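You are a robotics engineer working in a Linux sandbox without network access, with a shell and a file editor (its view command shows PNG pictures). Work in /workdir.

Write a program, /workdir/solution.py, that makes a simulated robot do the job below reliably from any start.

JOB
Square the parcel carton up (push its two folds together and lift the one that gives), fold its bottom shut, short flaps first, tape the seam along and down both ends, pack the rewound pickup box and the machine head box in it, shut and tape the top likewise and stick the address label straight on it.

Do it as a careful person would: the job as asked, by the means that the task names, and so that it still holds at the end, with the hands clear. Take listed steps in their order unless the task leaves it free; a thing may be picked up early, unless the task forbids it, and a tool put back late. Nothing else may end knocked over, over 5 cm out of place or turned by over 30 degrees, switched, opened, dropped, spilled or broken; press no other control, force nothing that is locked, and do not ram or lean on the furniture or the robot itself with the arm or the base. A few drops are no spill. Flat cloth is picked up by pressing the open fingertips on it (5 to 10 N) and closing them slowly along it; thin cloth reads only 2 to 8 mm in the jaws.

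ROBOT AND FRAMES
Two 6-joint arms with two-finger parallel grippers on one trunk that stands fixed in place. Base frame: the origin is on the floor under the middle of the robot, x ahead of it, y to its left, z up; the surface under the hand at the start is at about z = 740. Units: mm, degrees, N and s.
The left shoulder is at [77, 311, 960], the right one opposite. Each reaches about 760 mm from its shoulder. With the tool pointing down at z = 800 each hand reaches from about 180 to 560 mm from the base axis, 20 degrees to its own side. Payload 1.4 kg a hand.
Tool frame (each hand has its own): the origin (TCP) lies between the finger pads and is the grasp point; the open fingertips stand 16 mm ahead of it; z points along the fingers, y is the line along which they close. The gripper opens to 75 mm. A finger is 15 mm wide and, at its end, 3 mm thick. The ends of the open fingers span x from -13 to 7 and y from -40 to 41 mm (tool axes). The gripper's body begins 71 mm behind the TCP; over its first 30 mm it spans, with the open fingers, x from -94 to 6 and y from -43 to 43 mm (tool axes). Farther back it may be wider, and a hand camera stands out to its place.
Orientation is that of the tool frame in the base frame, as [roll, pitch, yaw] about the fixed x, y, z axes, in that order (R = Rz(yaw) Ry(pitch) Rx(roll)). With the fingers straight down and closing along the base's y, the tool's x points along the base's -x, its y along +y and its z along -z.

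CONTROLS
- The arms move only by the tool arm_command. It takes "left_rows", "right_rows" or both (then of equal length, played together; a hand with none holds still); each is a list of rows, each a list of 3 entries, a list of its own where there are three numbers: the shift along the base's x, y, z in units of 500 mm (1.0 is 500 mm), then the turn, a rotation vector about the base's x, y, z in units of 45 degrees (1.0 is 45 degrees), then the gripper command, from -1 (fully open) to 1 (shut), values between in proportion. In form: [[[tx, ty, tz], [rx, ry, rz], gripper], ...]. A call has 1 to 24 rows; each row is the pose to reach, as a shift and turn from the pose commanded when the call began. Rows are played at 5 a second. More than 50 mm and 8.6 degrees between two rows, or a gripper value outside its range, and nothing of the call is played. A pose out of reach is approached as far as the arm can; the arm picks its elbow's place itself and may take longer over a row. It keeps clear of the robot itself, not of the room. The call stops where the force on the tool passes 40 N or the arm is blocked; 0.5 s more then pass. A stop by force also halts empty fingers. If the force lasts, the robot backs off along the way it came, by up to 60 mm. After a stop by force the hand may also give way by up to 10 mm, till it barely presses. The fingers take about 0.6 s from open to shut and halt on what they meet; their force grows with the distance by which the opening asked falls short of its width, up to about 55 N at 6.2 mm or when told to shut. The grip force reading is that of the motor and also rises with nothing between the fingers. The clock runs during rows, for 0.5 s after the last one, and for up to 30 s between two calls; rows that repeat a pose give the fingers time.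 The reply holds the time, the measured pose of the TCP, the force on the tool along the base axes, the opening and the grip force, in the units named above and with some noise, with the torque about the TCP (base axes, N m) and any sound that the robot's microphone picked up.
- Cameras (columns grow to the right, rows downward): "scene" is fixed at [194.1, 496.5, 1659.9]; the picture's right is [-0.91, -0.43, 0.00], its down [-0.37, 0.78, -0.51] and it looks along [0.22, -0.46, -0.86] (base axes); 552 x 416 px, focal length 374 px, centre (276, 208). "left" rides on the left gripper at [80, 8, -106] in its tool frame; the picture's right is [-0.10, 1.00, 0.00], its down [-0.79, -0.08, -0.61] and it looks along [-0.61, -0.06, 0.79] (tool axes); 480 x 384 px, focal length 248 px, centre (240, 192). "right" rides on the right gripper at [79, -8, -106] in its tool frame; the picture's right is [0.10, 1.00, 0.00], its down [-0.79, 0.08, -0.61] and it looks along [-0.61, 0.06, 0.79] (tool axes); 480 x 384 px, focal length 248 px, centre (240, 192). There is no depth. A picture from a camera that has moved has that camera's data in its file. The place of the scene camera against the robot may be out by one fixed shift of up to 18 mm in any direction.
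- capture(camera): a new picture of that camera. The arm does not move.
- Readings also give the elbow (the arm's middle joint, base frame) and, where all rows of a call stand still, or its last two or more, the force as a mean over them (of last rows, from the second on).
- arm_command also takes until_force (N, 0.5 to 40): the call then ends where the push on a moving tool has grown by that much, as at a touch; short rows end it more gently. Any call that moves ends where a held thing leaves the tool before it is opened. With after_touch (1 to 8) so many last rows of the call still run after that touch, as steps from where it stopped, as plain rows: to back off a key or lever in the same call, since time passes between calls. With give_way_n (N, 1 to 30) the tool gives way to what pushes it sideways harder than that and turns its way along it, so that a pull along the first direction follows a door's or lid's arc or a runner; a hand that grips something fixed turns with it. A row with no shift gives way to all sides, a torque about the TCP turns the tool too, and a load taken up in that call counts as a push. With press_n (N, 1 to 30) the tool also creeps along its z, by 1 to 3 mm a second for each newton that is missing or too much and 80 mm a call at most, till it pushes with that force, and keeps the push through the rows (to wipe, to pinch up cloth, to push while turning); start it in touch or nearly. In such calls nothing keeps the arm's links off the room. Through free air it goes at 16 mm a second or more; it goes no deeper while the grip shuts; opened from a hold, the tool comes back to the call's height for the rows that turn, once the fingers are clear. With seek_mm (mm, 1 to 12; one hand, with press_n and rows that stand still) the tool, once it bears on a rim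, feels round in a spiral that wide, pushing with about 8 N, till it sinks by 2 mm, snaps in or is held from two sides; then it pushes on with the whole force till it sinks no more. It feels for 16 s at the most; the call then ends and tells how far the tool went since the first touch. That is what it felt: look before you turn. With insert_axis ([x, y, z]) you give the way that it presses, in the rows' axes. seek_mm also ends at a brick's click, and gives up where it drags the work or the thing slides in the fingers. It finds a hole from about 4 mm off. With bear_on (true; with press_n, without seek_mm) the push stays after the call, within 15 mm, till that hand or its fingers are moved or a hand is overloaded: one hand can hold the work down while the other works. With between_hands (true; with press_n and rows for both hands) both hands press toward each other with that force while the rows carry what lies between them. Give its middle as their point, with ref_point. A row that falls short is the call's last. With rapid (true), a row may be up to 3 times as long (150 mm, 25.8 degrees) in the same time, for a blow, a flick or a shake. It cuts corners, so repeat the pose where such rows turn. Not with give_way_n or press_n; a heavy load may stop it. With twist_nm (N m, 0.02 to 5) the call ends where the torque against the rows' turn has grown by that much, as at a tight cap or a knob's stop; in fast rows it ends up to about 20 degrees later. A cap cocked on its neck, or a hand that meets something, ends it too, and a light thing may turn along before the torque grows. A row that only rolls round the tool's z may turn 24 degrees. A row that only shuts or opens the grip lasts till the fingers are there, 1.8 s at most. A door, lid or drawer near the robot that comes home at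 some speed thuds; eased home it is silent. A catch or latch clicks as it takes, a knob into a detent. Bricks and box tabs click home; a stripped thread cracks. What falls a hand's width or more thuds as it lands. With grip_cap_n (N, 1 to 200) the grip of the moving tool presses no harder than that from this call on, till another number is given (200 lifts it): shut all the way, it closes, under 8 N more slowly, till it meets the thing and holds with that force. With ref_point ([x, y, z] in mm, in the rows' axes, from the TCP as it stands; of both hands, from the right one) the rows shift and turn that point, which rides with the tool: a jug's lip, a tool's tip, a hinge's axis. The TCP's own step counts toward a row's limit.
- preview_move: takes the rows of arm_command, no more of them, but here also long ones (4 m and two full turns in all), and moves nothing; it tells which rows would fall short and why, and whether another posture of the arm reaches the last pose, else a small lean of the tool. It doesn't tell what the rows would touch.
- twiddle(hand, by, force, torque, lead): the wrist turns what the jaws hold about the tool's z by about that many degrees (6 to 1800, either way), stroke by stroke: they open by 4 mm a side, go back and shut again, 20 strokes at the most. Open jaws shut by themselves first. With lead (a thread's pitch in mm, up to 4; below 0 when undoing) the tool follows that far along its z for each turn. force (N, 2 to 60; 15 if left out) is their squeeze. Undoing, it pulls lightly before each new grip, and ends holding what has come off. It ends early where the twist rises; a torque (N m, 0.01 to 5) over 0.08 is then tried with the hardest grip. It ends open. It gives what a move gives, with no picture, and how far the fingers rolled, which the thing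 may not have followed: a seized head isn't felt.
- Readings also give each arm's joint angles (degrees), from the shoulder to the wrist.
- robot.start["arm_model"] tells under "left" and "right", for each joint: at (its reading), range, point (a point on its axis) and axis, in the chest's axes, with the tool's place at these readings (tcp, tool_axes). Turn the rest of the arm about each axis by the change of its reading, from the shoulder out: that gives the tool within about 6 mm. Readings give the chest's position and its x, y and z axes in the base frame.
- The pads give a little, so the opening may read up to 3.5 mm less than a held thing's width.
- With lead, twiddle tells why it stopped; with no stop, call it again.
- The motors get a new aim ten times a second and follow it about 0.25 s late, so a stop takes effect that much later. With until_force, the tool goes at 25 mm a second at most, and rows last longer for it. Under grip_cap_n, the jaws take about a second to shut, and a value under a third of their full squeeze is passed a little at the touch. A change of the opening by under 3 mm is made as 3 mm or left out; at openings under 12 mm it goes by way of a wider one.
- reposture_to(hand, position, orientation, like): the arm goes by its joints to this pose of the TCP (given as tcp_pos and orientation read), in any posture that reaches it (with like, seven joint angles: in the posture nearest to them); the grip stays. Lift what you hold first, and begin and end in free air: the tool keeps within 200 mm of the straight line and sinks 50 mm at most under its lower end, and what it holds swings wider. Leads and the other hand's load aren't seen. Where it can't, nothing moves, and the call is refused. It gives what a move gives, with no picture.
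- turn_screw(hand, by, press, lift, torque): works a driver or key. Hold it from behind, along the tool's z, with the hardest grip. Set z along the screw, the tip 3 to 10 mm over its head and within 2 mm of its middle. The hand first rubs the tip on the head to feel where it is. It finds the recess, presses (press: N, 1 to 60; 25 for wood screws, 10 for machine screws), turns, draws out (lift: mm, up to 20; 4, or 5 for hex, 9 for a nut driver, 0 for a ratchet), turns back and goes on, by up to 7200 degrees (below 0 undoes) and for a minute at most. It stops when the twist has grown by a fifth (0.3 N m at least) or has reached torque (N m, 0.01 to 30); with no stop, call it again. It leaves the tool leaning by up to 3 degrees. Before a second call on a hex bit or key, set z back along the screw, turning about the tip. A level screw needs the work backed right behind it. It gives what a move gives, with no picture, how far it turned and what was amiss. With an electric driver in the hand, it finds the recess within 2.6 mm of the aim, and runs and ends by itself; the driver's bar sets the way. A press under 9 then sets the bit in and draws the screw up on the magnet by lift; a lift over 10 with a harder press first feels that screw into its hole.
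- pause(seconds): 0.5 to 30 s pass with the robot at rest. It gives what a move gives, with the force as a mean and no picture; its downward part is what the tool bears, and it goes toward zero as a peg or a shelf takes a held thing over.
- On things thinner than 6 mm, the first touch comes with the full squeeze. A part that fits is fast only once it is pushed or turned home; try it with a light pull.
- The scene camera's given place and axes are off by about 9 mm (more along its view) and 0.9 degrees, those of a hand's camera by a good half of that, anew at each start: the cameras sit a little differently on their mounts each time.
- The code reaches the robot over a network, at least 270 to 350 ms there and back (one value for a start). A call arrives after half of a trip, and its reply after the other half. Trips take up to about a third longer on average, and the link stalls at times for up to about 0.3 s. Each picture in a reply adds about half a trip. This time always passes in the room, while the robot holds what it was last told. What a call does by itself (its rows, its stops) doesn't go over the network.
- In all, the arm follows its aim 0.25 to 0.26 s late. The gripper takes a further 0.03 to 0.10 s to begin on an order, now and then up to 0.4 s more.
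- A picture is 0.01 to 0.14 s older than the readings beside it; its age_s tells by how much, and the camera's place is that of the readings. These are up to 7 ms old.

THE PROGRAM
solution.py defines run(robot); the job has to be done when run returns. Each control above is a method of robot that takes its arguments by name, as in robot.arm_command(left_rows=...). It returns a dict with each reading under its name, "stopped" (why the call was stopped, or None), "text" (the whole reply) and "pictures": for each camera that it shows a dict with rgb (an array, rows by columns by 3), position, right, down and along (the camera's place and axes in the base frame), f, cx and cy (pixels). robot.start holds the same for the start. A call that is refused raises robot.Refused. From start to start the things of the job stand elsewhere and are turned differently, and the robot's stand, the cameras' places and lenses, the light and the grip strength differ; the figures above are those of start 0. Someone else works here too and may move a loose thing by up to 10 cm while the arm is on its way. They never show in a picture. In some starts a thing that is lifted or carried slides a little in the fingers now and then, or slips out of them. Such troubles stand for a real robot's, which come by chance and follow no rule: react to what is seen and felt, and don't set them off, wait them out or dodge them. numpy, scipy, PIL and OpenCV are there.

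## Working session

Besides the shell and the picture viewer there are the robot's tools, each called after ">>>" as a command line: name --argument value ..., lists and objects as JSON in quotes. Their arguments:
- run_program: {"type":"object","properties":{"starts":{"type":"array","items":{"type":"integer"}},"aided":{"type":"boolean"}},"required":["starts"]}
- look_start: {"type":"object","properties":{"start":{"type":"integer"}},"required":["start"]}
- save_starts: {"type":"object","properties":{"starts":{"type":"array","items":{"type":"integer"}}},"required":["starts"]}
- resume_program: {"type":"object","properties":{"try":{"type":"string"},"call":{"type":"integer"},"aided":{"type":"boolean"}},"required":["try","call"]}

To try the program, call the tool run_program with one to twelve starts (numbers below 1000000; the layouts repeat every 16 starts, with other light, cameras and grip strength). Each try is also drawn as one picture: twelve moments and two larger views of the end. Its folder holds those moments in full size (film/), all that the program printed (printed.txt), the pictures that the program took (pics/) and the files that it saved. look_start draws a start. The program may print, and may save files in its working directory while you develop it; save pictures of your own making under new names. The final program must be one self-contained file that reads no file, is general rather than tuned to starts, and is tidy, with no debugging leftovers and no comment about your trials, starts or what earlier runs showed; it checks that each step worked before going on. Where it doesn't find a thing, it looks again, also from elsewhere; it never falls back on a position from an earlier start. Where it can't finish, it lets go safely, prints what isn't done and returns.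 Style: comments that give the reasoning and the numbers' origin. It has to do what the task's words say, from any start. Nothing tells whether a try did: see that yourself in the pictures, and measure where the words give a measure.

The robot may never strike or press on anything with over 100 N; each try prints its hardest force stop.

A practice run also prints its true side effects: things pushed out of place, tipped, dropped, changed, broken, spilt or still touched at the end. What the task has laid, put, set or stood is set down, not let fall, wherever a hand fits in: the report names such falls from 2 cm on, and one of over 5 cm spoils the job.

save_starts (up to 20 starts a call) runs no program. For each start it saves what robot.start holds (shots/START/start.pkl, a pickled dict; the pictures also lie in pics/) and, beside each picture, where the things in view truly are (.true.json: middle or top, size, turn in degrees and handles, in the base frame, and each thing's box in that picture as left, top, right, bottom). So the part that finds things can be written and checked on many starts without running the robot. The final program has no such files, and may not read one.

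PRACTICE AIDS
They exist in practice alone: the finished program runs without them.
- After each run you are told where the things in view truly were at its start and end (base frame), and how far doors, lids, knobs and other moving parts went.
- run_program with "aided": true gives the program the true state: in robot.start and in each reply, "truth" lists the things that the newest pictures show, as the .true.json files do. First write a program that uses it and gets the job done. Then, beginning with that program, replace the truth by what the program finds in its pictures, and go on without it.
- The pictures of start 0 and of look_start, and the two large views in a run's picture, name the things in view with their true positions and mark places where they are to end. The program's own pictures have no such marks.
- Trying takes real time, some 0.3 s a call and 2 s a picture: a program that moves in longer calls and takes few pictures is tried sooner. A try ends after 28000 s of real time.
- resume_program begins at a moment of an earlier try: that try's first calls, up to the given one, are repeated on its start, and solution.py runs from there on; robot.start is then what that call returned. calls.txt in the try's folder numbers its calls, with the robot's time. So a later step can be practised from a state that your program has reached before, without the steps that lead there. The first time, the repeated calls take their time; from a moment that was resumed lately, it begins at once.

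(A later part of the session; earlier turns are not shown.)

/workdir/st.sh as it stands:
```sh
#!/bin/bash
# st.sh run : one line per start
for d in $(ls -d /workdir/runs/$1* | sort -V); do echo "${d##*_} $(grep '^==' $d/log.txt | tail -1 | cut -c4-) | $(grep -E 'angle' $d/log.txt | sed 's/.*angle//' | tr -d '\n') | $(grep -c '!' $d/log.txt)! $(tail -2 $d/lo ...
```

>>> run_program --starts '[1,2,4,8,12,14,15]' --aided true

```text
start 1: the program ran to its end; ended at 383 s after 198 calls; force stops 0; side effects: parcel back bottom is still touched; parcel right bottom is still touched; picture: runs/080_start1/film.png
truly, at the start (base frame, mm): rewound pickup box middle [526.0, 109.0, 772.0], turned -144.0 degrees; parcel carton inside top [356.0, -224.0, 818.0], turned -83.0 degrees; machine head box middle [473.0, 182.0, 769.0], turned -144.0 degrees; address label middle [374.0, 55.0, 827.0], turned 126.0 degrees; parcel carton left bottom flap middle [311.0, -195.0, 748.0], turned to 0.0 degrees (shut 90.0, open 0.0); parcel carton left wall middle [395.0, -184.0, 748.0], turned to 2.0 degrees (shut 90.0, open 0.0); parcel carton front bottom flap middle [312.0, -230.0, 742.0], turned to 0.0 degrees (shut 90.0, open 0.0); parcel carton left top flap middle [480.0, -173.0, 748.0], turned to 0.0 degrees (shut 90.0, open 0.0); parcel carton front top flap middle [488.0, -207.0, 742.0], turned to 0.0 degrees (shut 90.0, open 0.0); parcel carton back bottom flap middle [331.0, -379.0, 751.0], turned to 0.0 degrees (shut 90.0, open 0.0); parcel carton back wall middle [419.0, -367.0, 751.0], turned to 178.0 degrees (shut 90.0, open 0.0); label feeder middle [353.0, 40.0, 789.0], turned 126.0 degrees; parcel carton back top flap middle [507.0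, -356.0, 751.0], turned to 0.0 degrees (shut 90.0, open 0.0); olive work board middle [428.0, 94.0, 746.0], turned 126.0 degrees; carton leaflet middle [738.0, -289.0, 873.0], turned -91.0 degrees
truly, at the end (base frame, mm): parcel carton middle [399.0, -212.0, 859.0], turned -124.0 degrees; rewound pickup box middle [526.0, 109.0, 772.0], turned -144.0 degrees; machine head box middle [473.0, 182.0, 769.0], turned -144.0 degrees; address label middle [373.0, 55.0, 827.0], turned 125.0 degrees; parcel carton right bottom flap middle [287.0, -326.0, 915.0], turned to 4.6 degrees (shut 90.0, open 0.0); parcel carton left bottom flap middle [396.0, -166.0, 986.0], turned to 22.7 degrees (shut 90.0, open 0.0); parcel carton right wall middle [353.0, -353.0, 869.0], turned to 77.1 degrees (shut 90.0, open 0.0); parcel carton back bottom flap middle [353.0, -295.0, 1008.0], turned to 1.0 degrees (shut 90.0, open 0.0); parcel carton front bottom flap middle [327.0, -185.0, 903.0], turned to -2.8 degrees (shut 90.0, open 0.0); parcel carton left wall middle [470.0, -182.0, 952.0], turned to 77.1 degrees (shut 90.0, open 0.0); parcel carton back wall middle [425.0, -323.0, 963.0], turned to 102.9 degrees (shut 90.0, open 0.0); parcel carton right top flap middle [422.0, -378.0, 826.0], turned to 0.9 degrees (shut 90.0, open 0.0); parcel carton front top flap middle [424.0, -205.0, 806.0], turned to -98.5 degrees (shut 90.0, open 0.0); parcel carton left top flap middle [538.0, -208.0, 908.0], turned to 1.1 degrees (shut 90.0, open 0.0); parcel carton back top flap middle [496.0, -349.0, 916.0], turned to 1.2 degrees (shut 90.0, open 0.0); label feeder middle [352.0, 40.0, 789.0], turned 125.0 degrees
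truly, parts that move: parcel carton left bottom flap turns from 90 (shut) to 0 (open) degrees: 0 at the start, 0 to 56.8 on the way, 22.7 at the end; parcel carton left wall turns from 90 (shut) to 0 (open) degrees: 2 at the start, 2 to 135 on the way, 77.1 at the end; parcel carton front bottom flap turns from 90 (shut) to 0 (open) degrees: 0 at the start, -7.2 to 0.8 on the way, -2.8 at the end; parcel carton left top flap turns from 90 (shut) to 0 (open) degrees: 0 at the start, -1.1 to 3.9 on the way, 1.1 at the end; parcel carton front top flap turns from 90 (shut) to 0 (open) degrees: 0 at the start, -123.2 to 11.2 on the way, -98.5 at the end; parcel carton back bottom flap turns from 90 (shut) to 0 (open) degrees: 0 at the start, -37.3 to 5.4 on the way, 1 at the end; parcel carton back wall turns from 90 (shut) to 0 (open) degrees: 178 at the start, 45 to 178 on the way, 102.9 at the end; parcel carton back top flap turns from 90 (shut) to 0 (open) degrees: 0 at the start, -2.4 to 6.3 on the way, 1.2 at the end
failed in shut1

start 2: the program ran to its end; ended at 298 s after 118 calls; force stops 0; side effects: none; picture: runs/080_start2/film.png
truly, at the start (base frame, mm): rewound pickup box middle [447.0, 72.0, 772.0], turned 86.0 degrees; parcel carton inside top [395.0, -196.0, 818.0], turned -125.0 degrees; machine head box middle [537.0, 66.0, 769.0], turned 86.0 degrees; address label middle [502.0, 223.0, 827.0], turned -4.0 degrees; parcel carton front bottom flap middle [359.0, -170.0, 742.0], turned to 0.0 degrees (shut 90.0, open 0.0); parcel carton left bottom flap middle [382.0, -144.0, 748.0], turned to 0.0 degrees (shut 90.0, open 0.0); parcel carton back bottom flap middle [273.0, -294.0, 751.0], turned to 0.0 degrees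 (shut 90.0, open 0.0); parcel carton left wall middle [451.0, -192.0, 748.0], turned to 2.0 degrees (shut 90.0, open 0.0); parcel carton back wall middle [346.0, -344.0, 751.0], turned to 178.0 degrees (shut 90.0, open 0.0); label feeder middle [504.0, 249.0, 789.0], turned -4.0 degrees; parcel carton left top flap middle [521.0, -241.0, 748.0], turned to 0.0 degrees (shut 90.0, open 0.0); parcel carton front top flap middle [504.0, -272.0, 742.0], turned to 0.0 degrees (shut 90.0, open 0.0); parcel carton back top flap middle [419.0, -395.0, 751.0], turned to 0.0 degrees (shut 90.0, open 0.0); olive work board middle [498.0, 157.0, 746.0], turned -4.0 degrees
truly, at the end (base frame, mm): rewound pickup box middle [447.0, 72.0, 772.0], turned 86.0 degrees; parcel carton inside top [297.0, -184.0, 818.0], turned -141.0 degrees; machine head box middle [537.0, 66.0, 769.0], turned 86.0 degrees; address label middle [502.0, 223.0, 827.0], turned -4.0 degrees; label feeder middle [504.0, 249.0, 789.0], turned -4.0 degrees; olive work board middle [498.0, 157.0, 746.0], turned -4.0 degrees; parcel carton back top flap middle [264.0, -382.0, 751.0], turned to 0.5 degrees (shut 90.0, open 0.0); parcel carton back wall middle [209.0, -313.0, 751.0], turned to 178.0 degrees (shut 90.0, open 0.0); red tape gun middle [407.0, -609.0, 769.0], turned 15.0 degrees; parcel carton back bottom flap middle [153.0, -243.0, 751.0], turned to 0.0 degrees (shut 90.0, open 0.0)
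truly, parts that move: parcel carton front bottom flap turns from 90 (shut) to 0 (open) degrees: 0 at the start, 0 to 0 on the way, 0 at the end; parcel carton left bottom flap turns from 90 (shut) to 0 (open) degrees: 0 at the start, 0 to 0 on the way, 0 at the end; parcel carton back bottom flap turns from 90 (shut) to 0 (open) degrees: 0 at the start, 0 to 0 on the way, 0 at the end; parcel carton left wall turns from 90 (shut) to 0 (open) degrees: 2 at the start, 2 to 2 on the way, 2 at the end; parcel carton back wall turns from 90 (shut) to 0 (open) degrees: 178 at the start, 178 to 178 on the way, 178 at the end; parcel carton left top flap turns from 90 (shut) to 0 (open) degrees: 0 at the start, 0 to 0 on the way, 0 at the end; parcel carton front top flap turns from 90 (shut) to 0 (open) degrees: 0 at the start, 0 to 0 on the way, 0 at the end; parcel carton back top flap turns from 90 (shut) to 0 (open) degrees: 0 at the start, 0 to 0.5 on the way, 0.5 at the end
failed in square

start 4: the program ran to its end; ended at 610 s after 327 calls; force stops 0; side effects: none; picture: runs/080_start4/film.png
truly, at the start (base frame, mm): parcel carton middle [458.0, -96.0, 742.0], turned -78.0 degrees; rewound pickup box middle [414.0, 144.0, 772.0], turned 111.0 degrees; parcel carton inside top [414.0, -105.0, 818.0], turned -78.0 degrees; machine head box middle [498.0, 176.0, 769.0], turned 111.0 degrees; address label middle [401.0, 305.0, 827.0], turned 21.0 degrees; parcel carton left bottom flap middle [368.0, -79.0, 748.0], turned to 0.0 degrees (shut 90.0, open 0.0); parcel carton front bottom flap middle [371.0, -114.0, 742.0], turned to 0.0 degrees (shut 90.0, open 0.0); parcel carton left wall middle [451.0, -62.0, 748.0], turned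 to 2.0 degrees (shut 90.0, open 0.0); parcel carton back bottom flap middle [401.0, -261.0, 751.0], turned to 0.0 degrees (shut 90.0, open 0.0); label feeder middle [392.0, 329.0, 789.0], turned 21.0 degrees; olive work board middle [425.0, 242.0, 746.0], turned 21.0 degrees; parcel carton back wall middle [488.0, -243.0, 751.0], turned to 178.0 degrees (shut 90.0, open 0.0); parcel carton left top flap middle [534.0, -44.0, 748.0], turned to 0.0 degrees (shut 90.0, open 0.0); parcel carton front top flap middle [545.0, -78.0, 742.0], turned to 0.0 degrees (shut 90.0, open 0.0); parcel carton back top flap middle [575.0, -225.0, 751.0], turned to 0.0 degrees (shut 90.0, open 0.0); red tape gun middle [441.0, -420.0, 769.0], turned -7.0 degrees
truly, at the end (base frame, mm): rewound pickup box middle [417.0, 161.0, 772.0], turned 109.0 degrees; machine head box middle [498.0, 176.0, 769.0], turned 111.0 degrees; address label middle [401.0, 305.0, 827.0], turned 21.0 degrees; parcel carton back bottom flap middle [300.0, -63.0, 894.0], turned to 1.6 degrees (shut 90.0, open 0.0); parcel carton back wall middle [389.0, -61.0, 895.0], turned to 91.0 degrees (shut 90.0, open 0.0); parcel carton back top flap middle [478.0, -60.0, 895.0], turned to 0.4 degrees (shut 90.0, open 0.0); parcel carton left wall middle [388.0, 52.0, 819.0], turned to 89.0 degrees (shut 90.0, open 0.0); parcel carton left bottom flap middle [303.0, 51.0, 819.0], turned to 0.0 degrees (shut 90.0, open 0.0); parcel carton left top flap middle [472.0, 52.0, 819.0], turned to 1.3 degrees (shut 90.0, open 0.0); parcel carton front bottom flap middle [300.0, -60.0, 743.0], turned to 1.1 degrees (shut 90.0, open 0.0); parcel carton right bottom flap middle [306.0, -173.0, 818.0], turned to -0.0 degrees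 (shut 90.0, open 0.0); parcel carton right top flap middle [475.0, -171.0, 818.0], turned to -0.1 degrees (shut 90.0, open 0.0); olive work board middle [425.0, 242.0, 746.0], turned 21.0 degrees; label feeder middle [392.0, 330.0, 789.0], turned 21.0 degrees
truly, parts that move: parcel carton left bottom flap turns from 90 (shut) to 0 (open) degrees: 0 at the start, 0 to 0 on the way, 0 at the end; parcel carton front bottom flap turns from 90 (shut) to 0 (open) degrees: 0 at the start, 0 to 1.9 on the way, 1.1 at the end; parcel carton left wall turns from 90 (shut) to 0 (open) degrees: 2 at the start, 2 to 135.1 on the way, 89 at the end; parcel carton back bottom flap turns from 90 (shut) to 0 (open) degrees: 0 at the start, -0.4 to 3.2 on the way, 1.6 at the end; parcel carton back wall turns from 90 (shut) to 0 (open) degrees: 178 at the start, 45 to 178 on the way, 91 at the end; parcel carton left top flap turns from 90 (shut) to 0 (open) degrees: 0 at the start, 0 to 1.8 on the way, 1.3 at the end; parcel carton front top flap turns from 90 (shut) to 0 (open) degrees: 0 at the start, 0 to 1 on the way, 0.9 at the end; parcel carton back top flap turns from 90 (shut) to 0 (open) degrees: 0 at the start, 0 to 0.5 on the way, 0.4 at the end
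failed in shut1

start 8: the program ran to its end; ended at 365 s after 189 calls; force stops 0; side effects: parcel back bottom is still touched; parcel right bottom is still touched; picture: runs/080_start8/film.png
truly, at the start (base frame, mm): rewound pickup box middle [594.0, 130.0, 772.0], turned 28.0 degrees; parcel carton inside top [512.0, -234.0, 818.0], turned -112.0 degrees; machine head box middle [635.0, 50.0, 769.0], turned 28.0 degrees; address label middle [752.0, 162.0, 827.0], turned -62.0 degrees; parcel carton front bottom flap middle [471.0, -217.0, 742.0], turned to 0.0 degrees (shut 90.0, open 0.0); parcel carton back bottom flap middle [415.0, -356.0, 751.0], turned to 0.0 degrees (shut 90.0, open 0.0); parcel carton left bottom flap middle [488.0, -186.0, 748.0], turned to 0.0 degrees (shut 90.0, open 0.0); parcel carton right bottom flap middle [405.0, -390.0, 744.0], turned to -0.0 degrees (shut 90.0, open 0.0); parcel carton back wall middle [497.0, -389.0, 751.0], turned to 178.0 degrees (shut 90.0, open 0.0); parcel carton left wall middle [567.0, -218.0, 748.0], turned to 2.0 degrees (shut 90.0, open 0.0); parcel carton right wall middle [484.0, -422.0, 744.0], turned to 2.0 degrees (shut 90.0, open 0.0); parcel carton left top flap middle [645.0, -250.0, 748.0], turned to 0.0 degrees (shut 90.0, open 0.0); parcel carton front top flap middle [636.0, -284.0, 742.0], turned to 0.0 degrees (shut 90.0, open 0.0); parcel carton back top flap middle [580.0, -423.0, 751.0], turned to 0.0 degrees (shut 90.0, open 0.0); parcel carton right top flap middle [563.0, -454.0, 744.0], turned to -0.0 degrees (shut 90.0, open 0.0)
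truly, at the end (base frame, mm): parcel carton middle [396.0, -178.0, 877.0], turned -52.0 degrees; rewound pickup box middle [594.0, 130.0, 772.0], turned 28.0 degrees; machine head box middle [635.0, 50.0, 769.0], turned 28.0 degrees; address label middle [752.0, 162.0, 827.0], turned -62.0 degrees; parcel carton left bottom flap middle [404.0, -55.0, 952.0], turned to 27.8 degrees (shut 90.0, open 0.0); parcel carton left wall middle [389.0, -44.0, 871.0], turned to 88.8 degrees (shut 90.0, open 0.0); parcel carton back bottom flap middle [526.0, -81.0, 954.0], turned to -3.5 degrees (shut 90.0, open 0.0); parcel carton back wall middle [519.0, -87.0, 866.0], turned to 91.2 degrees (shut 90.0, open 0.0); parcel carton front bottom flap middle [400.0, -175.0, 966.0], turned to -1.4 degrees (shut 90.0, open 0.0); parcel carton right bottom flap middle [519.0, -201.0, 951.0], turned to 31.2 degrees (shut 90.0, open 0.0); parcel carton back top flap middle [512.0, -92.0, 777.0], turned to 3.5 degrees (shut 90.0, open 0.0); parcel carton front top flap middle [391.0, -182.0, 788.0], turned to 0.0 degrees (shut 90.0, open 0.0); parcel carton right wall middle [526.0, -221.0, 871.0], turned to 88.8 degrees (shut 90.0, open 0.0); parcel carton right top flap middle [521.0, -225.0, 787.0], turned to -0.1 degrees (shut 90.0, open 0.0); olive work board middle [692.0, 131.0, 746.0], turned -62.0 degrees; label feeder middle [775.0, 174.0, 789.0], turned -62.0 degrees
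truly, parts that move: parcel carton front bottom flap turns from 90 (shut) to 0 (open) degrees: 0 at the start, -2.6 to 0.7 on the way, -1.4 at the end; parcel carton back bottom flap turns from 90 (shut) to 0 (open) degrees: 0 at the start, -13.2 to 18.2 on the way, -3.5 at the end; parcel carton left bottom flap turns from 90 (shut) to 0 (open) degrees: 0 at the start, 0 to 53.5 on the way, 27.8 at the end; parcel carton right bottom flap turns from 90 (shut) to 0 (open) degrees: -0 at the start, -0 to 55 on the way, 31.2 at the end; parcel carton back wall turns from 90 (shut) to 0 (open) degrees: 178 at the start, 45 to 178 on the way, 91.2 at the end; parcel carton left wall turns from 90 (shut) to 0 (open) degrees: 2 at the start, 2 to 135 on the way, 88.8 at the end; parcel carton right wall turns from 90 (shut) to 0 (open) degrees: 2 at the start, 2 to 135 on the way, 88.8 at the end; parcel carton left top flap turns from 90 (shut) to 0 (open) degrees: 0 at the start, 0 to 0 on the way, 0 at the end
failed in shut1

start 12: the program ran to its end; ended at 383 s after 204 calls; force stops 0; side effects: none; picture: runs/080_start12/film.png
truly, at the start (base frame, mm): rewound pickup box middle [421.0, -23.0, 772.0], turned 131.0 degrees; parcel carton inside top [343.0, -240.0, 818.0], turned -90.0 degrees; machine head box middle [490.0, 36.0, 769.0], turned 131.0 degrees; address label middle [354.0, 124.0, 827.0], turned 41.0 degrees; parcel carton left bottom flap middle [303.0, -205.0, 748.0], turned to 0.0 degrees (shut 90.0, open 0.0); parcel carton front bottom flap middle [299.0, -240.0, 742.0], turned to 0.0 degrees (shut 90.0, open 0.0); parcel carton left wall middle [388.0, -205.0, 748.0], turned to 2.0 degrees (shut 90.0, open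 0.0); parcel carton back bottom flap middle [299.0, -390.0, 751.0], turned to 0.0 degrees (shut 90.0, open 0.0); parcel carton back wall middle [388.0, -390.0, 751.0], turned to 178.0 degrees (shut 90.0, open 0.0); parcel carton left top flap middle [473.0, -205.0, 748.0], turned to 0.0 degrees (shut 90.0, open 0.0); parcel carton front top flap middle [477.0, -240.0, 742.0], turned to 0.0 degrees (shut 90.0, open 0.0); parcel carton back top flap middle [477.0, -390.0, 751.0], turned to 0.0 degrees (shut 90.0, open 0.0); label feeder middle [337.0, 143.0, 789.0], turned 41.0 degrees; olive work board middle [398.0, 73.0, 746.0], turned 41.0 degrees; carton leaflet middle [728.0, -310.0, 873.0], turned -90.0 degrees; red tape gun middle [428.0, -630.0, 769.0], turned 0.0 degrees
truly, at the end (base frame, mm): parcel carton middle [328.0, -234.0, 742.0], turned -89.0 degrees; rewound pickup box middle [422.0, -21.0, 772.0], turned 132.0 degrees; parcel carton inside top [284.0, -235.0, 818.0], turned -89.0 degrees; machine head box middle [490.0, 36.0, 769.0], turned 131.0 degrees; address label middle [354.0, 124.0, 827.0], turned 41.0 degrees; parcel carton back bottom flap middle [240.0, -248.0, 895.0], turned to 0.0 degrees (shut 90.0, open 0.0); parcel carton right bottom flap middle [246.0, -354.0, 818.0], turned to -0.0 degrees (shut 90.0, open 0.0); parcel carton back wall middle [328.0, -247.0, 895.0], turned to 95.1 degrees (shut 90.0, open 0.0); parcel carton right wall middle [331.0, -352.0, 818.0], turned to 84.9 degrees (shut 90.0, open 0.0); parcel carton front bottom flap middle [239.0, -235.0, 743.0], turned to 1.3 degrees (shut 90.0, open 0.0); parcel carton left bottom flap middle [241.0, -130.0, 819.0], turned to 0.0 degrees (shut 90.0, open 0.0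); parcel carton back top flap middle [417.0, -245.0, 896.0], turned to -1.3 degrees (shut 90.0, open 0.0); parcel carton right top flap middle [415.0, -350.0, 818.0], turned to -0.1 degrees (shut 90.0, open 0.0); label feeder middle [337.0, 143.0, 789.0], turned 41.0 degrees; parcel carton left wall middle [326.0, -128.0, 819.0], turned to 84.9 degrees (shut 90.0, open 0.0); parcel carton front top flap middle [417.0, -232.0, 742.0], turned to 0.1 degrees (shut 90.0, open 0.0)
truly, parts that move: parcel carton left bottom flap turns from 90 (shut) to 0 (open) degrees: 0 at the start, 0 to 0 on the way, 0 at the end; parcel carton front bottom flap turns from 90 (shut) to 0 (open) degrees: 0 at the start, 0 to 1.4 on the way, 1.3 at the end; parcel carton left wall turns from 90 (shut) to 0 (open) degrees: 2 at the start, 2 to 135 on the way, 84.9 at the end; parcel carton back bottom flap turns from 90 (shut) to 0 (open) degrees: 0 at the start, 0 to 0 on the way, 0 at the end; parcel carton back wall turns from 90 (shut) to 0 (open) degrees: 178 at the start, 45 to 178 on the way, 95.1 at the end; parcel carton left top flap turns from 90 (shut) to 0 (open) degrees: 0 at the start, 0 to 5.7 on the way, 1.3 at the end; parcel carton front top flap turns from 90 (shut) to 0 (open) degrees: 0 at the start, 0 to 0.1 on the way, 0.1 at the end; parcel carton back top flap turns from 90 (shut) to 0 (open) degrees: 0 at the start, -2.5 to 0.4 on the way, -1.3 at the end
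failed in stand1

start 14: the program ran to its end; ended at 483 s after 224 calls; force stops 0; side effects: none; picture: runs/080_start14/film.png
truly, at the start (base frame, mm): rewound pickup box middle [482.0, 269.0, 772.0], turned -91.0 degrees; parcel carton inside top [366.0, -146.0, 818.0], turned -106.0 degrees; machine head box middle [393.0, 271.0, 769.0], turned -91.0 degrees; address label middle [435.0, 115.0, 827.0], turned 179.0 degrees; parcel carton left bottom flap middle [337.0, -101.0, 748.0], turned to 0.0 degrees (shut 90.0, open 0.0); parcel carton front bottom flap middle [323.0, -134.0, 742.0], turned to 0.0 degrees (shut 90.0, open 0.0); parcel carton left wall middle [418.0, -125.0, 748.0], turned to 2.0 degrees (shut 90.0, open 0.0); parcel carton back bottom flap middle [282.0, -278.0, 751.0], turned to 0.0 degrees (shut 90.0, open 0.0); parcel carton back wall middle [367.0, -302.0, 751.0], turned to 178.0 degrees (shut 90.0, open 0.0); parcel carton left top flap middle [500.0, -148.0, 748.0], turned to 0.0 degrees (shut 90.0, open 0.0); parcel carton front top flap middle [494.0, -183.0, 742.0], turned to 0.0 degrees (shut 90.0, open 0.0); label feeder middle [434.0, 89.0, 789.0], turned 179.0 degrees; parcel carton back top flap middle [452.0, -327.0, 751.0], turned to 0.0 degrees (shut 90.0, open 0.0); olive work board middle [436.0, 182.0, 746.0], turned 179.0 degrees
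truly, at the end (base frame, mm): parcel carton middle [425.0, -174.0, 742.0], turned -101.0 degrees; rewound pickup box middle [482.0, 269.0, 772.0], turned -91.0 degrees; parcel carton inside top [381.0, -165.0, 818.0], turned -101.0 degrees; machine head box middle [393.0, 271.0, 769.0], turned -91.0 degrees; address label middle [435.0, 115.0, 827.0], turned 179.0 degrees; olive work board middle [436.0, 182.0, 746.0], turned 179.0 degrees; label feeder middle [434.0, 89.0, 789.0], turned 179.0 degrees; parcel carton back bottom flap middle [308.0, -303.0, 751.0], turned to 0.1 degrees (shut 90.0, open 0.0); parcel carton back wall middle [395.0, -321.0, 751.0], turned to 178.0 degrees (shut 90.0, open 0.0); red tape gun middle [520.0, -540.0, 769.0], turned 31.0 degrees; parcel carton back top flap middle [483.0, -338.0, 751.0], turned to -0.0 degrees (shut 90.0, open 0.0)
truly, parts that move: parcel carton left bottom flap turns from 90 (shut) to 0 (open) degrees: 0 at the start, 0 to 0.1 on the way, 0.1 at the end; parcel carton front bottom flap turns from 90 (shut) to 0 (open) degrees: 0 at the start, 0 to 0.3 on the way, 0.2 at the end; parcel carton left wall turns from 90 (shut) to 0 (open) degrees: 2 at the start, 2 to 5.1 on the way, 2 at the end; parcel carton back bottom flap turns from 90 (shut) to 0 (open) degrees: 0 at the start, 0 to 0.1 on the way, 0.1 at the end; parcel carton back wall turns from 90 (shut) to 0 (open) degrees: 178 at the start, 174.9 to 178 on the way, 178 at the end; parcel carton left top flap turns from 90 (shut) to 0 (open) degrees: 0 at the start, 0 to 0.2 on the way, 0.1 at the end; parcel carton front top flap turns from 90 (shut) to 0 (open) degrees: 0 at the start, -0.1 to 0.3 on the way, 0.3 at the end; parcel carton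 back top flap turns from 90 (shut) to 0 (open) degrees: 0 at the start, -0.1 to 0 on the way, -0 at the end
failed in square

start 15: the program ran to its end; ended at 322 s after 172 calls; force stops 0; side effects: parcel back bottom is still touched; parcel right bottom is still touched; picture: runs/080_start15/film.png
truly, at the start (base frame, mm): parcel carton middle [468.0, -90.0, 742.0], turned -68.0 degrees; rewound pickup box middle [516.0, 191.0, 772.0], turned 80.0 degrees; parcel carton inside top [427.0, -107.0, 818.0], turned -68.0 degrees; machine head box middle [604.0, 175.0, 769.0], turned 80.0 degrees; address label middle [588.0, 335.0, 827.0], turned -10.0 degrees; parcel carton left bottom flap middle [376.0, -89.0, 748.0], turned to 0.0 degrees (shut 90.0, open 0.0); parcel carton front bottom flap middle [386.0, -123.0, 742.0], turned to 0.0 degrees (shut 90.0, open 0.0); parcel carton left wall middle [455.0, -57.0, 748.0], turned to 2.0 degrees (shut 90.0, open 0.0); parcel carton back bottom flap middle [442.0, -262.0, 751.0], turned to 0.0 degrees (shut 90.0, open 0.0); parcel carton left top flap middle [533.0, -25.0, 748.0], turned to 0.0 degrees (shut 90.0, open 0.0); parcel carton front top flap middle [550.0, -57.0, 742.0], turned to 0.0 degrees (shut 90.0, open 0.0); parcel carton back wall middle [524.0, -229.0, 751.0], turned to 178.0 degrees (shut 90.0, open 0.0); label feeder middle [593.0, 361.0, 789.0], turned -10.0 degrees; parcel carton back top flap middle [606.0, -195.0, 751.0], turned to 0.0 degrees (shut 90.0, open 0.0)
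truly, at the end (base frame, mm): parcel carton middle [323.0, -174.0, 873.0], turned -57.0 degrees; rewound pickup box middle [516.0, 191.0, 772.0], turned 80.0 degrees; parcel carton inside top [389.0, -131.0, 914.0], turned -57.0 degrees; machine head box middle [604.0, 175.0, 769.0], turned 80.0 degrees; address label middle [588.0, 335.0, 827.0], turned -10.0 degrees; parcel carton left bottom flap middle [339.0, -49.0, 950.0], turned to 28.8 degrees (shut 90.0, open 0.0); parcel carton left wall middle [325.0, -36.0, 870.0], turned to 91.9 degrees (shut 90.0, open 0.0); parcel carton back bottom flap middle [456.0, -82.0, 955.0], turned to -6.9 degrees (shut 90.0, open 0.0); parcel carton front bottom flap middle [325.0, -172.0, 962.0], turned to -1.4 degrees (shut 90.0, open 0.0); parcel carton back wall middle [449.0, -87.0, 866.0], turned to 88.1 degrees (shut 90.0, open 0.0); parcel carton left top flap middle [322.0, -38.0, 785.0], turned to 0.0 degrees (shut 90.0, open 0.0); parcel carton right bottom flap middle [439.0, -207.0, 950.0], turned to 29.0 degrees (shut 90.0, open 0.0); parcel carton front top flap middle [319.0, -176.0, 784.0], turned to -0.5 degrees (shut 90.0, open 0.0); parcel carton back top flap middle [444.0, -90.0, 778.0], turned to 3.5 degrees (shut 90.0, open 0.0); parcel carton right wall middle [446.0, -224.0, 870.0], turned to 91.9 degrees (shut 90.0, open 0.0); parcel carton right top flap middle [443.0, -226.0, 785.0], turned to 0.1 degrees (shut 90.0, open 0.0)
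truly, parts that move: parcel carton left bottom flap turns from 90 (shut) to 0 (open) degrees: 0 at the start, 0 to 58.1 on the way, 28.8 at the end; parcel carton front bottom flap turns from 90 (shut) to 0 (open) degrees: 0 at the start, -1.9 to 0.2 on the way, -1.4 at the end; parcel carton left wall turns from 90 (shut) to 0 (open) degrees: 2 at the start, 2 to 135 on the way, 91.9 at the end; parcel carton back bottom flap turns from 90 (shut) to 0 (open) degrees: 0 at the start, -34.8 to 16.7 on the way, -6.9 at the end; parcel carton left top flap turns from 90 (shut) to 0 (open) degrees: 0 at the start, 0 to 0.2 on the way, 0 at the end; parcel carton front top flap turns from 90 (shut) to 0 (open) degrees: 0 at the start, -6.4 to 7.9 on the way, -0.5 at the end; parcel carton back wall turns from 90 (shut) to 0 (open) degrees: 178 at the start, 45 to 178 on the way, 88.1 at the end; parcel carton back top flap turns from 90 (shut) to 0 (open) degrees: 0 at the start, -2.8 to 8.8 on the way, 3.5 at the end
failed in shut1
```

```bash
cd /workdir; ./st.sh 080
```

```text
start1 shut1 call 162 t310 real 559 |  2 85 + 20, 90), newtons)], step=6) | 2! job.Trouble: stopped in row 5 (left hand): the arm was blocked; the commanded pose is now the measured one  
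start2 square call 22 t35 real 56 |  2 2 2 2 2 2 2 2 | 0! job.Trouble: the carton is not squared up  
start4 shut1 call 312 t578 real 989 |  2 80 91 | 1! job.Trouble: flaps  
start8 shut1 call 175 t340 real 589 |  2 85 | 0! job.Trouble: flaps  
start12 stand1 call 197 t372 real 598 |  2 2 2 2 2 85 | 23! job.Trouble: the right hand finds no free way  
start14 square call 22 t40 real 64 |  2 2 2 2 2 2 2 2 2 | 1! job.Trouble: the carton is not squared up  
start15 shut1 call 159 t301 real 531 |  2 85 | 0! job.Trouble: flaps  
```

```bash
cd /workdir; F='s/ t[0-9]* / /;s/   plan //;s/l:e[^ ]* [^ ]* [^ ]* [^ ]* [^ ]*o7[45] //;s/ [a-z]T=[-0-9]*//g;s/closing/c/'; for k in 15 1; do echo "## $k"; sed -n '/== stand1/,/== shut1/p' runs/080_start$k/log.txt | grep -E '^#|^   found|plan.*(camm|flar|stand|dragg)|!|confirm' | grep -v -E 'landing|pinched|hanging|folding up' | sed -e "$F" | cut -c1-125 | head -13; done; for k in 2 14; do echo "## $k"; sed -n '/== square/,$p' runs/080_start$k/log.txt | grep -E '^#|flat|plan.*(push|pull)|!' | grep -v -E 'closing (4|8|13|17) ' | sed -e "$F" | cut -c1-125 | head -17; done
```

```text
## 15
right stand (0, -15, -1, 44, 8) 21
#98 dragged r:e[4 1 5]F[-0 -0 -1]o2 | bB=8 lW=80 in[356 -108 912] y-54 t89
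   found [367 -116 866] az 126 off [-8 4 0] shear 80.3 lW=80 in[359 -106 911] y-54 t90
left flaring (75, -30, 1) 24
#115 flared l:e[4 3 -2]F[-3 -2 -7]o2 r:e[-0 -0 -1]F[0 0 0]o75 | bB=-16 lW=80 in[376 -102 922] y-51 t100
   found [365 -121 866] az 124 off [-1 -4 0] shear 80.2 lW=80 in[358 -110 911] y-56 t90
right camming (-14, 0, 6, 0) 21
#131 folding 55 r:e[-5 1 4]F[1 0 -5]o0 | lB=55 lW=86 in[358 -110 911] y-56 t90
#135 folded left r:e[-3 14 27]F[2 2 -16]o0 | lB=58 lW=86 in[358 -110 911] y-56 t89
   found [407 -192 866] az 121 off [41 -72 0] shear 86.2 lB=30 lW=86 in[404 -188 911] y-59 t90
right camming (-14, -15, -12, -10) 24
#148 folding 55 r:e[1 1 3]F[0 -0 -5]o0 | lB=30 lW=86 rB=54 in[401 -184 911] y-58 t90
#152 folded right r:e[9 -3 28]F[4 -1 -15]o0 | lB=29 lW=85 rB=54 in[390 -131 916] y-58 t90
## 1
right stand (0, -30, -1, 44, 0) 21
#100 dragged r:e[4 -2 4]F[-1 1 -1]o3 | lW=79 in[339 -235 916] y-60 t90
   found [344 -241 866] az 120 off [-16 -1 0] shear 79.4 bB=-3 lW=79 in[337 -229 911] y-60 t90
left flaring (75, -45, 1) 16
#118 flared l:e[-8 0 2]F[-1 -2 -8]o3 r:e[-0 0 -1]F[0 0 0]o75 | bB=-22 lW=80 in[340 -224 912] y-62 t90
   found [348 -236 866] az 118 off [4 5 0] shear 79.7 bB=-6 lW=80 in[342 -224 911] y-62 t90
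right camming (-14, 0, 6, 0) 21
#134 folding 55 r:e[-7 -1 5]F[1 2 -7]o0 | bB=-6 lB=54 lW=85 in[342 -224 911] y-62 t90
#138 folded left r:e[3 8 27]F[3 4 -21]o0 | bB=-6 lB=57 lW=86 in[342 -224 911] y-62 t90
   found [369 -318 866] az 114 off [21 -82 0] shear 86.0 bB=-6 lB=30 lW=86 in[367 -313 911] y-66 t90
right camming (-14, -15, 0, 0) 11
#151 folding 55 r:e[2 -4 2]F[-0 1 -4]o0 | bB=-6 lB=29 lW=83 rB=52 in[359 -301 911] y-66 t90
#155 folded right r:e[6 -10 30]F[3 -2 -18]o0 | bB=-8 lB=29 lW=82 rB=55 in[352 -257 922] y-65 t89
## 2
right pulling (8, 0) 46
   flat [409 -201 740] off [10 -3 0] -131 angle 2
right pulling (8, 0) 56
   flat [388 -179 740] off [10 -4 0] -137 angle 2
right pulling (8, 0) 29
   flat [325 -219 740] off [-12 8 0] -141 angle 2
left pushing (24, -18, -90, -30) 3
right pushing (12, -18, 90, -15) -2
#52 c trouble the right hand finds no free way l:e[2 0 4]F[-0 -1 -1]o0 r:e[1 -1 -1]F[-0 0 1]o75 |  in[297 -184 818] y-141 t0
   flat [325 -219 740] off [0 0 0] -141 angle 2
left pushing (24, -18, -90, -30) 3
right pushing (12, -18, 90, -15) -2
#66 c trouble the right hand finds no free way l:e[0 2 1]F[-0 -0 -1]o0 r:e[0 0 1]F[-0 -0 -1]o75 |  in[297 -184 818] y-141 t0
   flat [325 -219 740] off [0 0 0] -141 angle 2
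left pushing (24, -18, -90, -30) 3
right pushing (12, -18, 90, -15) -2
#80 c trouble the right hand finds no free way l:e[2 1 2]F[-0 -1 -1]o0 r:e[-1 0 0]F[0 -0 -0]o75 |  in[297 -184 818] y-141 t0
## 14
right pulling (40, 0) 28
   flat [392 -254 740] off [10 0 0] -102 angle 2
left pushing (24, 0, -90, -30) 20
right pushing (32, 0, 90, -30) 21
#42 c 746 745 l:e[-2 5 8]F[0 -3 -7]o0 r:e[1 -2 7]F[0 1 -7]o18 |  in[348 -245 818] y-102 t0
#52 c 350 0.4 l:e[1 1 1]F[0 -1 -5]o0 r:e[-2 -2 -1]F[1 0 0]o18 |  in[367 -202 818] y-104 t0
#54 c trouble a fingertip has missed its fold |  in[357 -234 818] y-98 t0
   flat [401 -240 740] off [10 14 0] -98 angle 2
left pushing (28, 0, -90, 0) 17
right pushing (24, 0, 90, -15) 22
#74 c 746 743 l:e[-4 7 8]F[0 -3 -7]o0 r:e[0 -4 5]F[0 1 -6]o18 |  in[357 -234 818] y-98 t0
#84 c 356 0.5 l:e[-0 1 1]F[-0 -0 -4]o0 r:e[-1 -4 -2]F[0 1 0]o18 |  in[365 -191 818] y-99 t0
#85 c trouble a fingertip has missed its fold |  in[365 -190 819] y-99 t0
   flat [409 -198 740] off [8 42 0] -99 angle 2
right pulling (24, 0) 36
   flat [404 -233 740] off [1 4 0] -98 angle 2
left pushing (24, 0, -90, 0) 11
```

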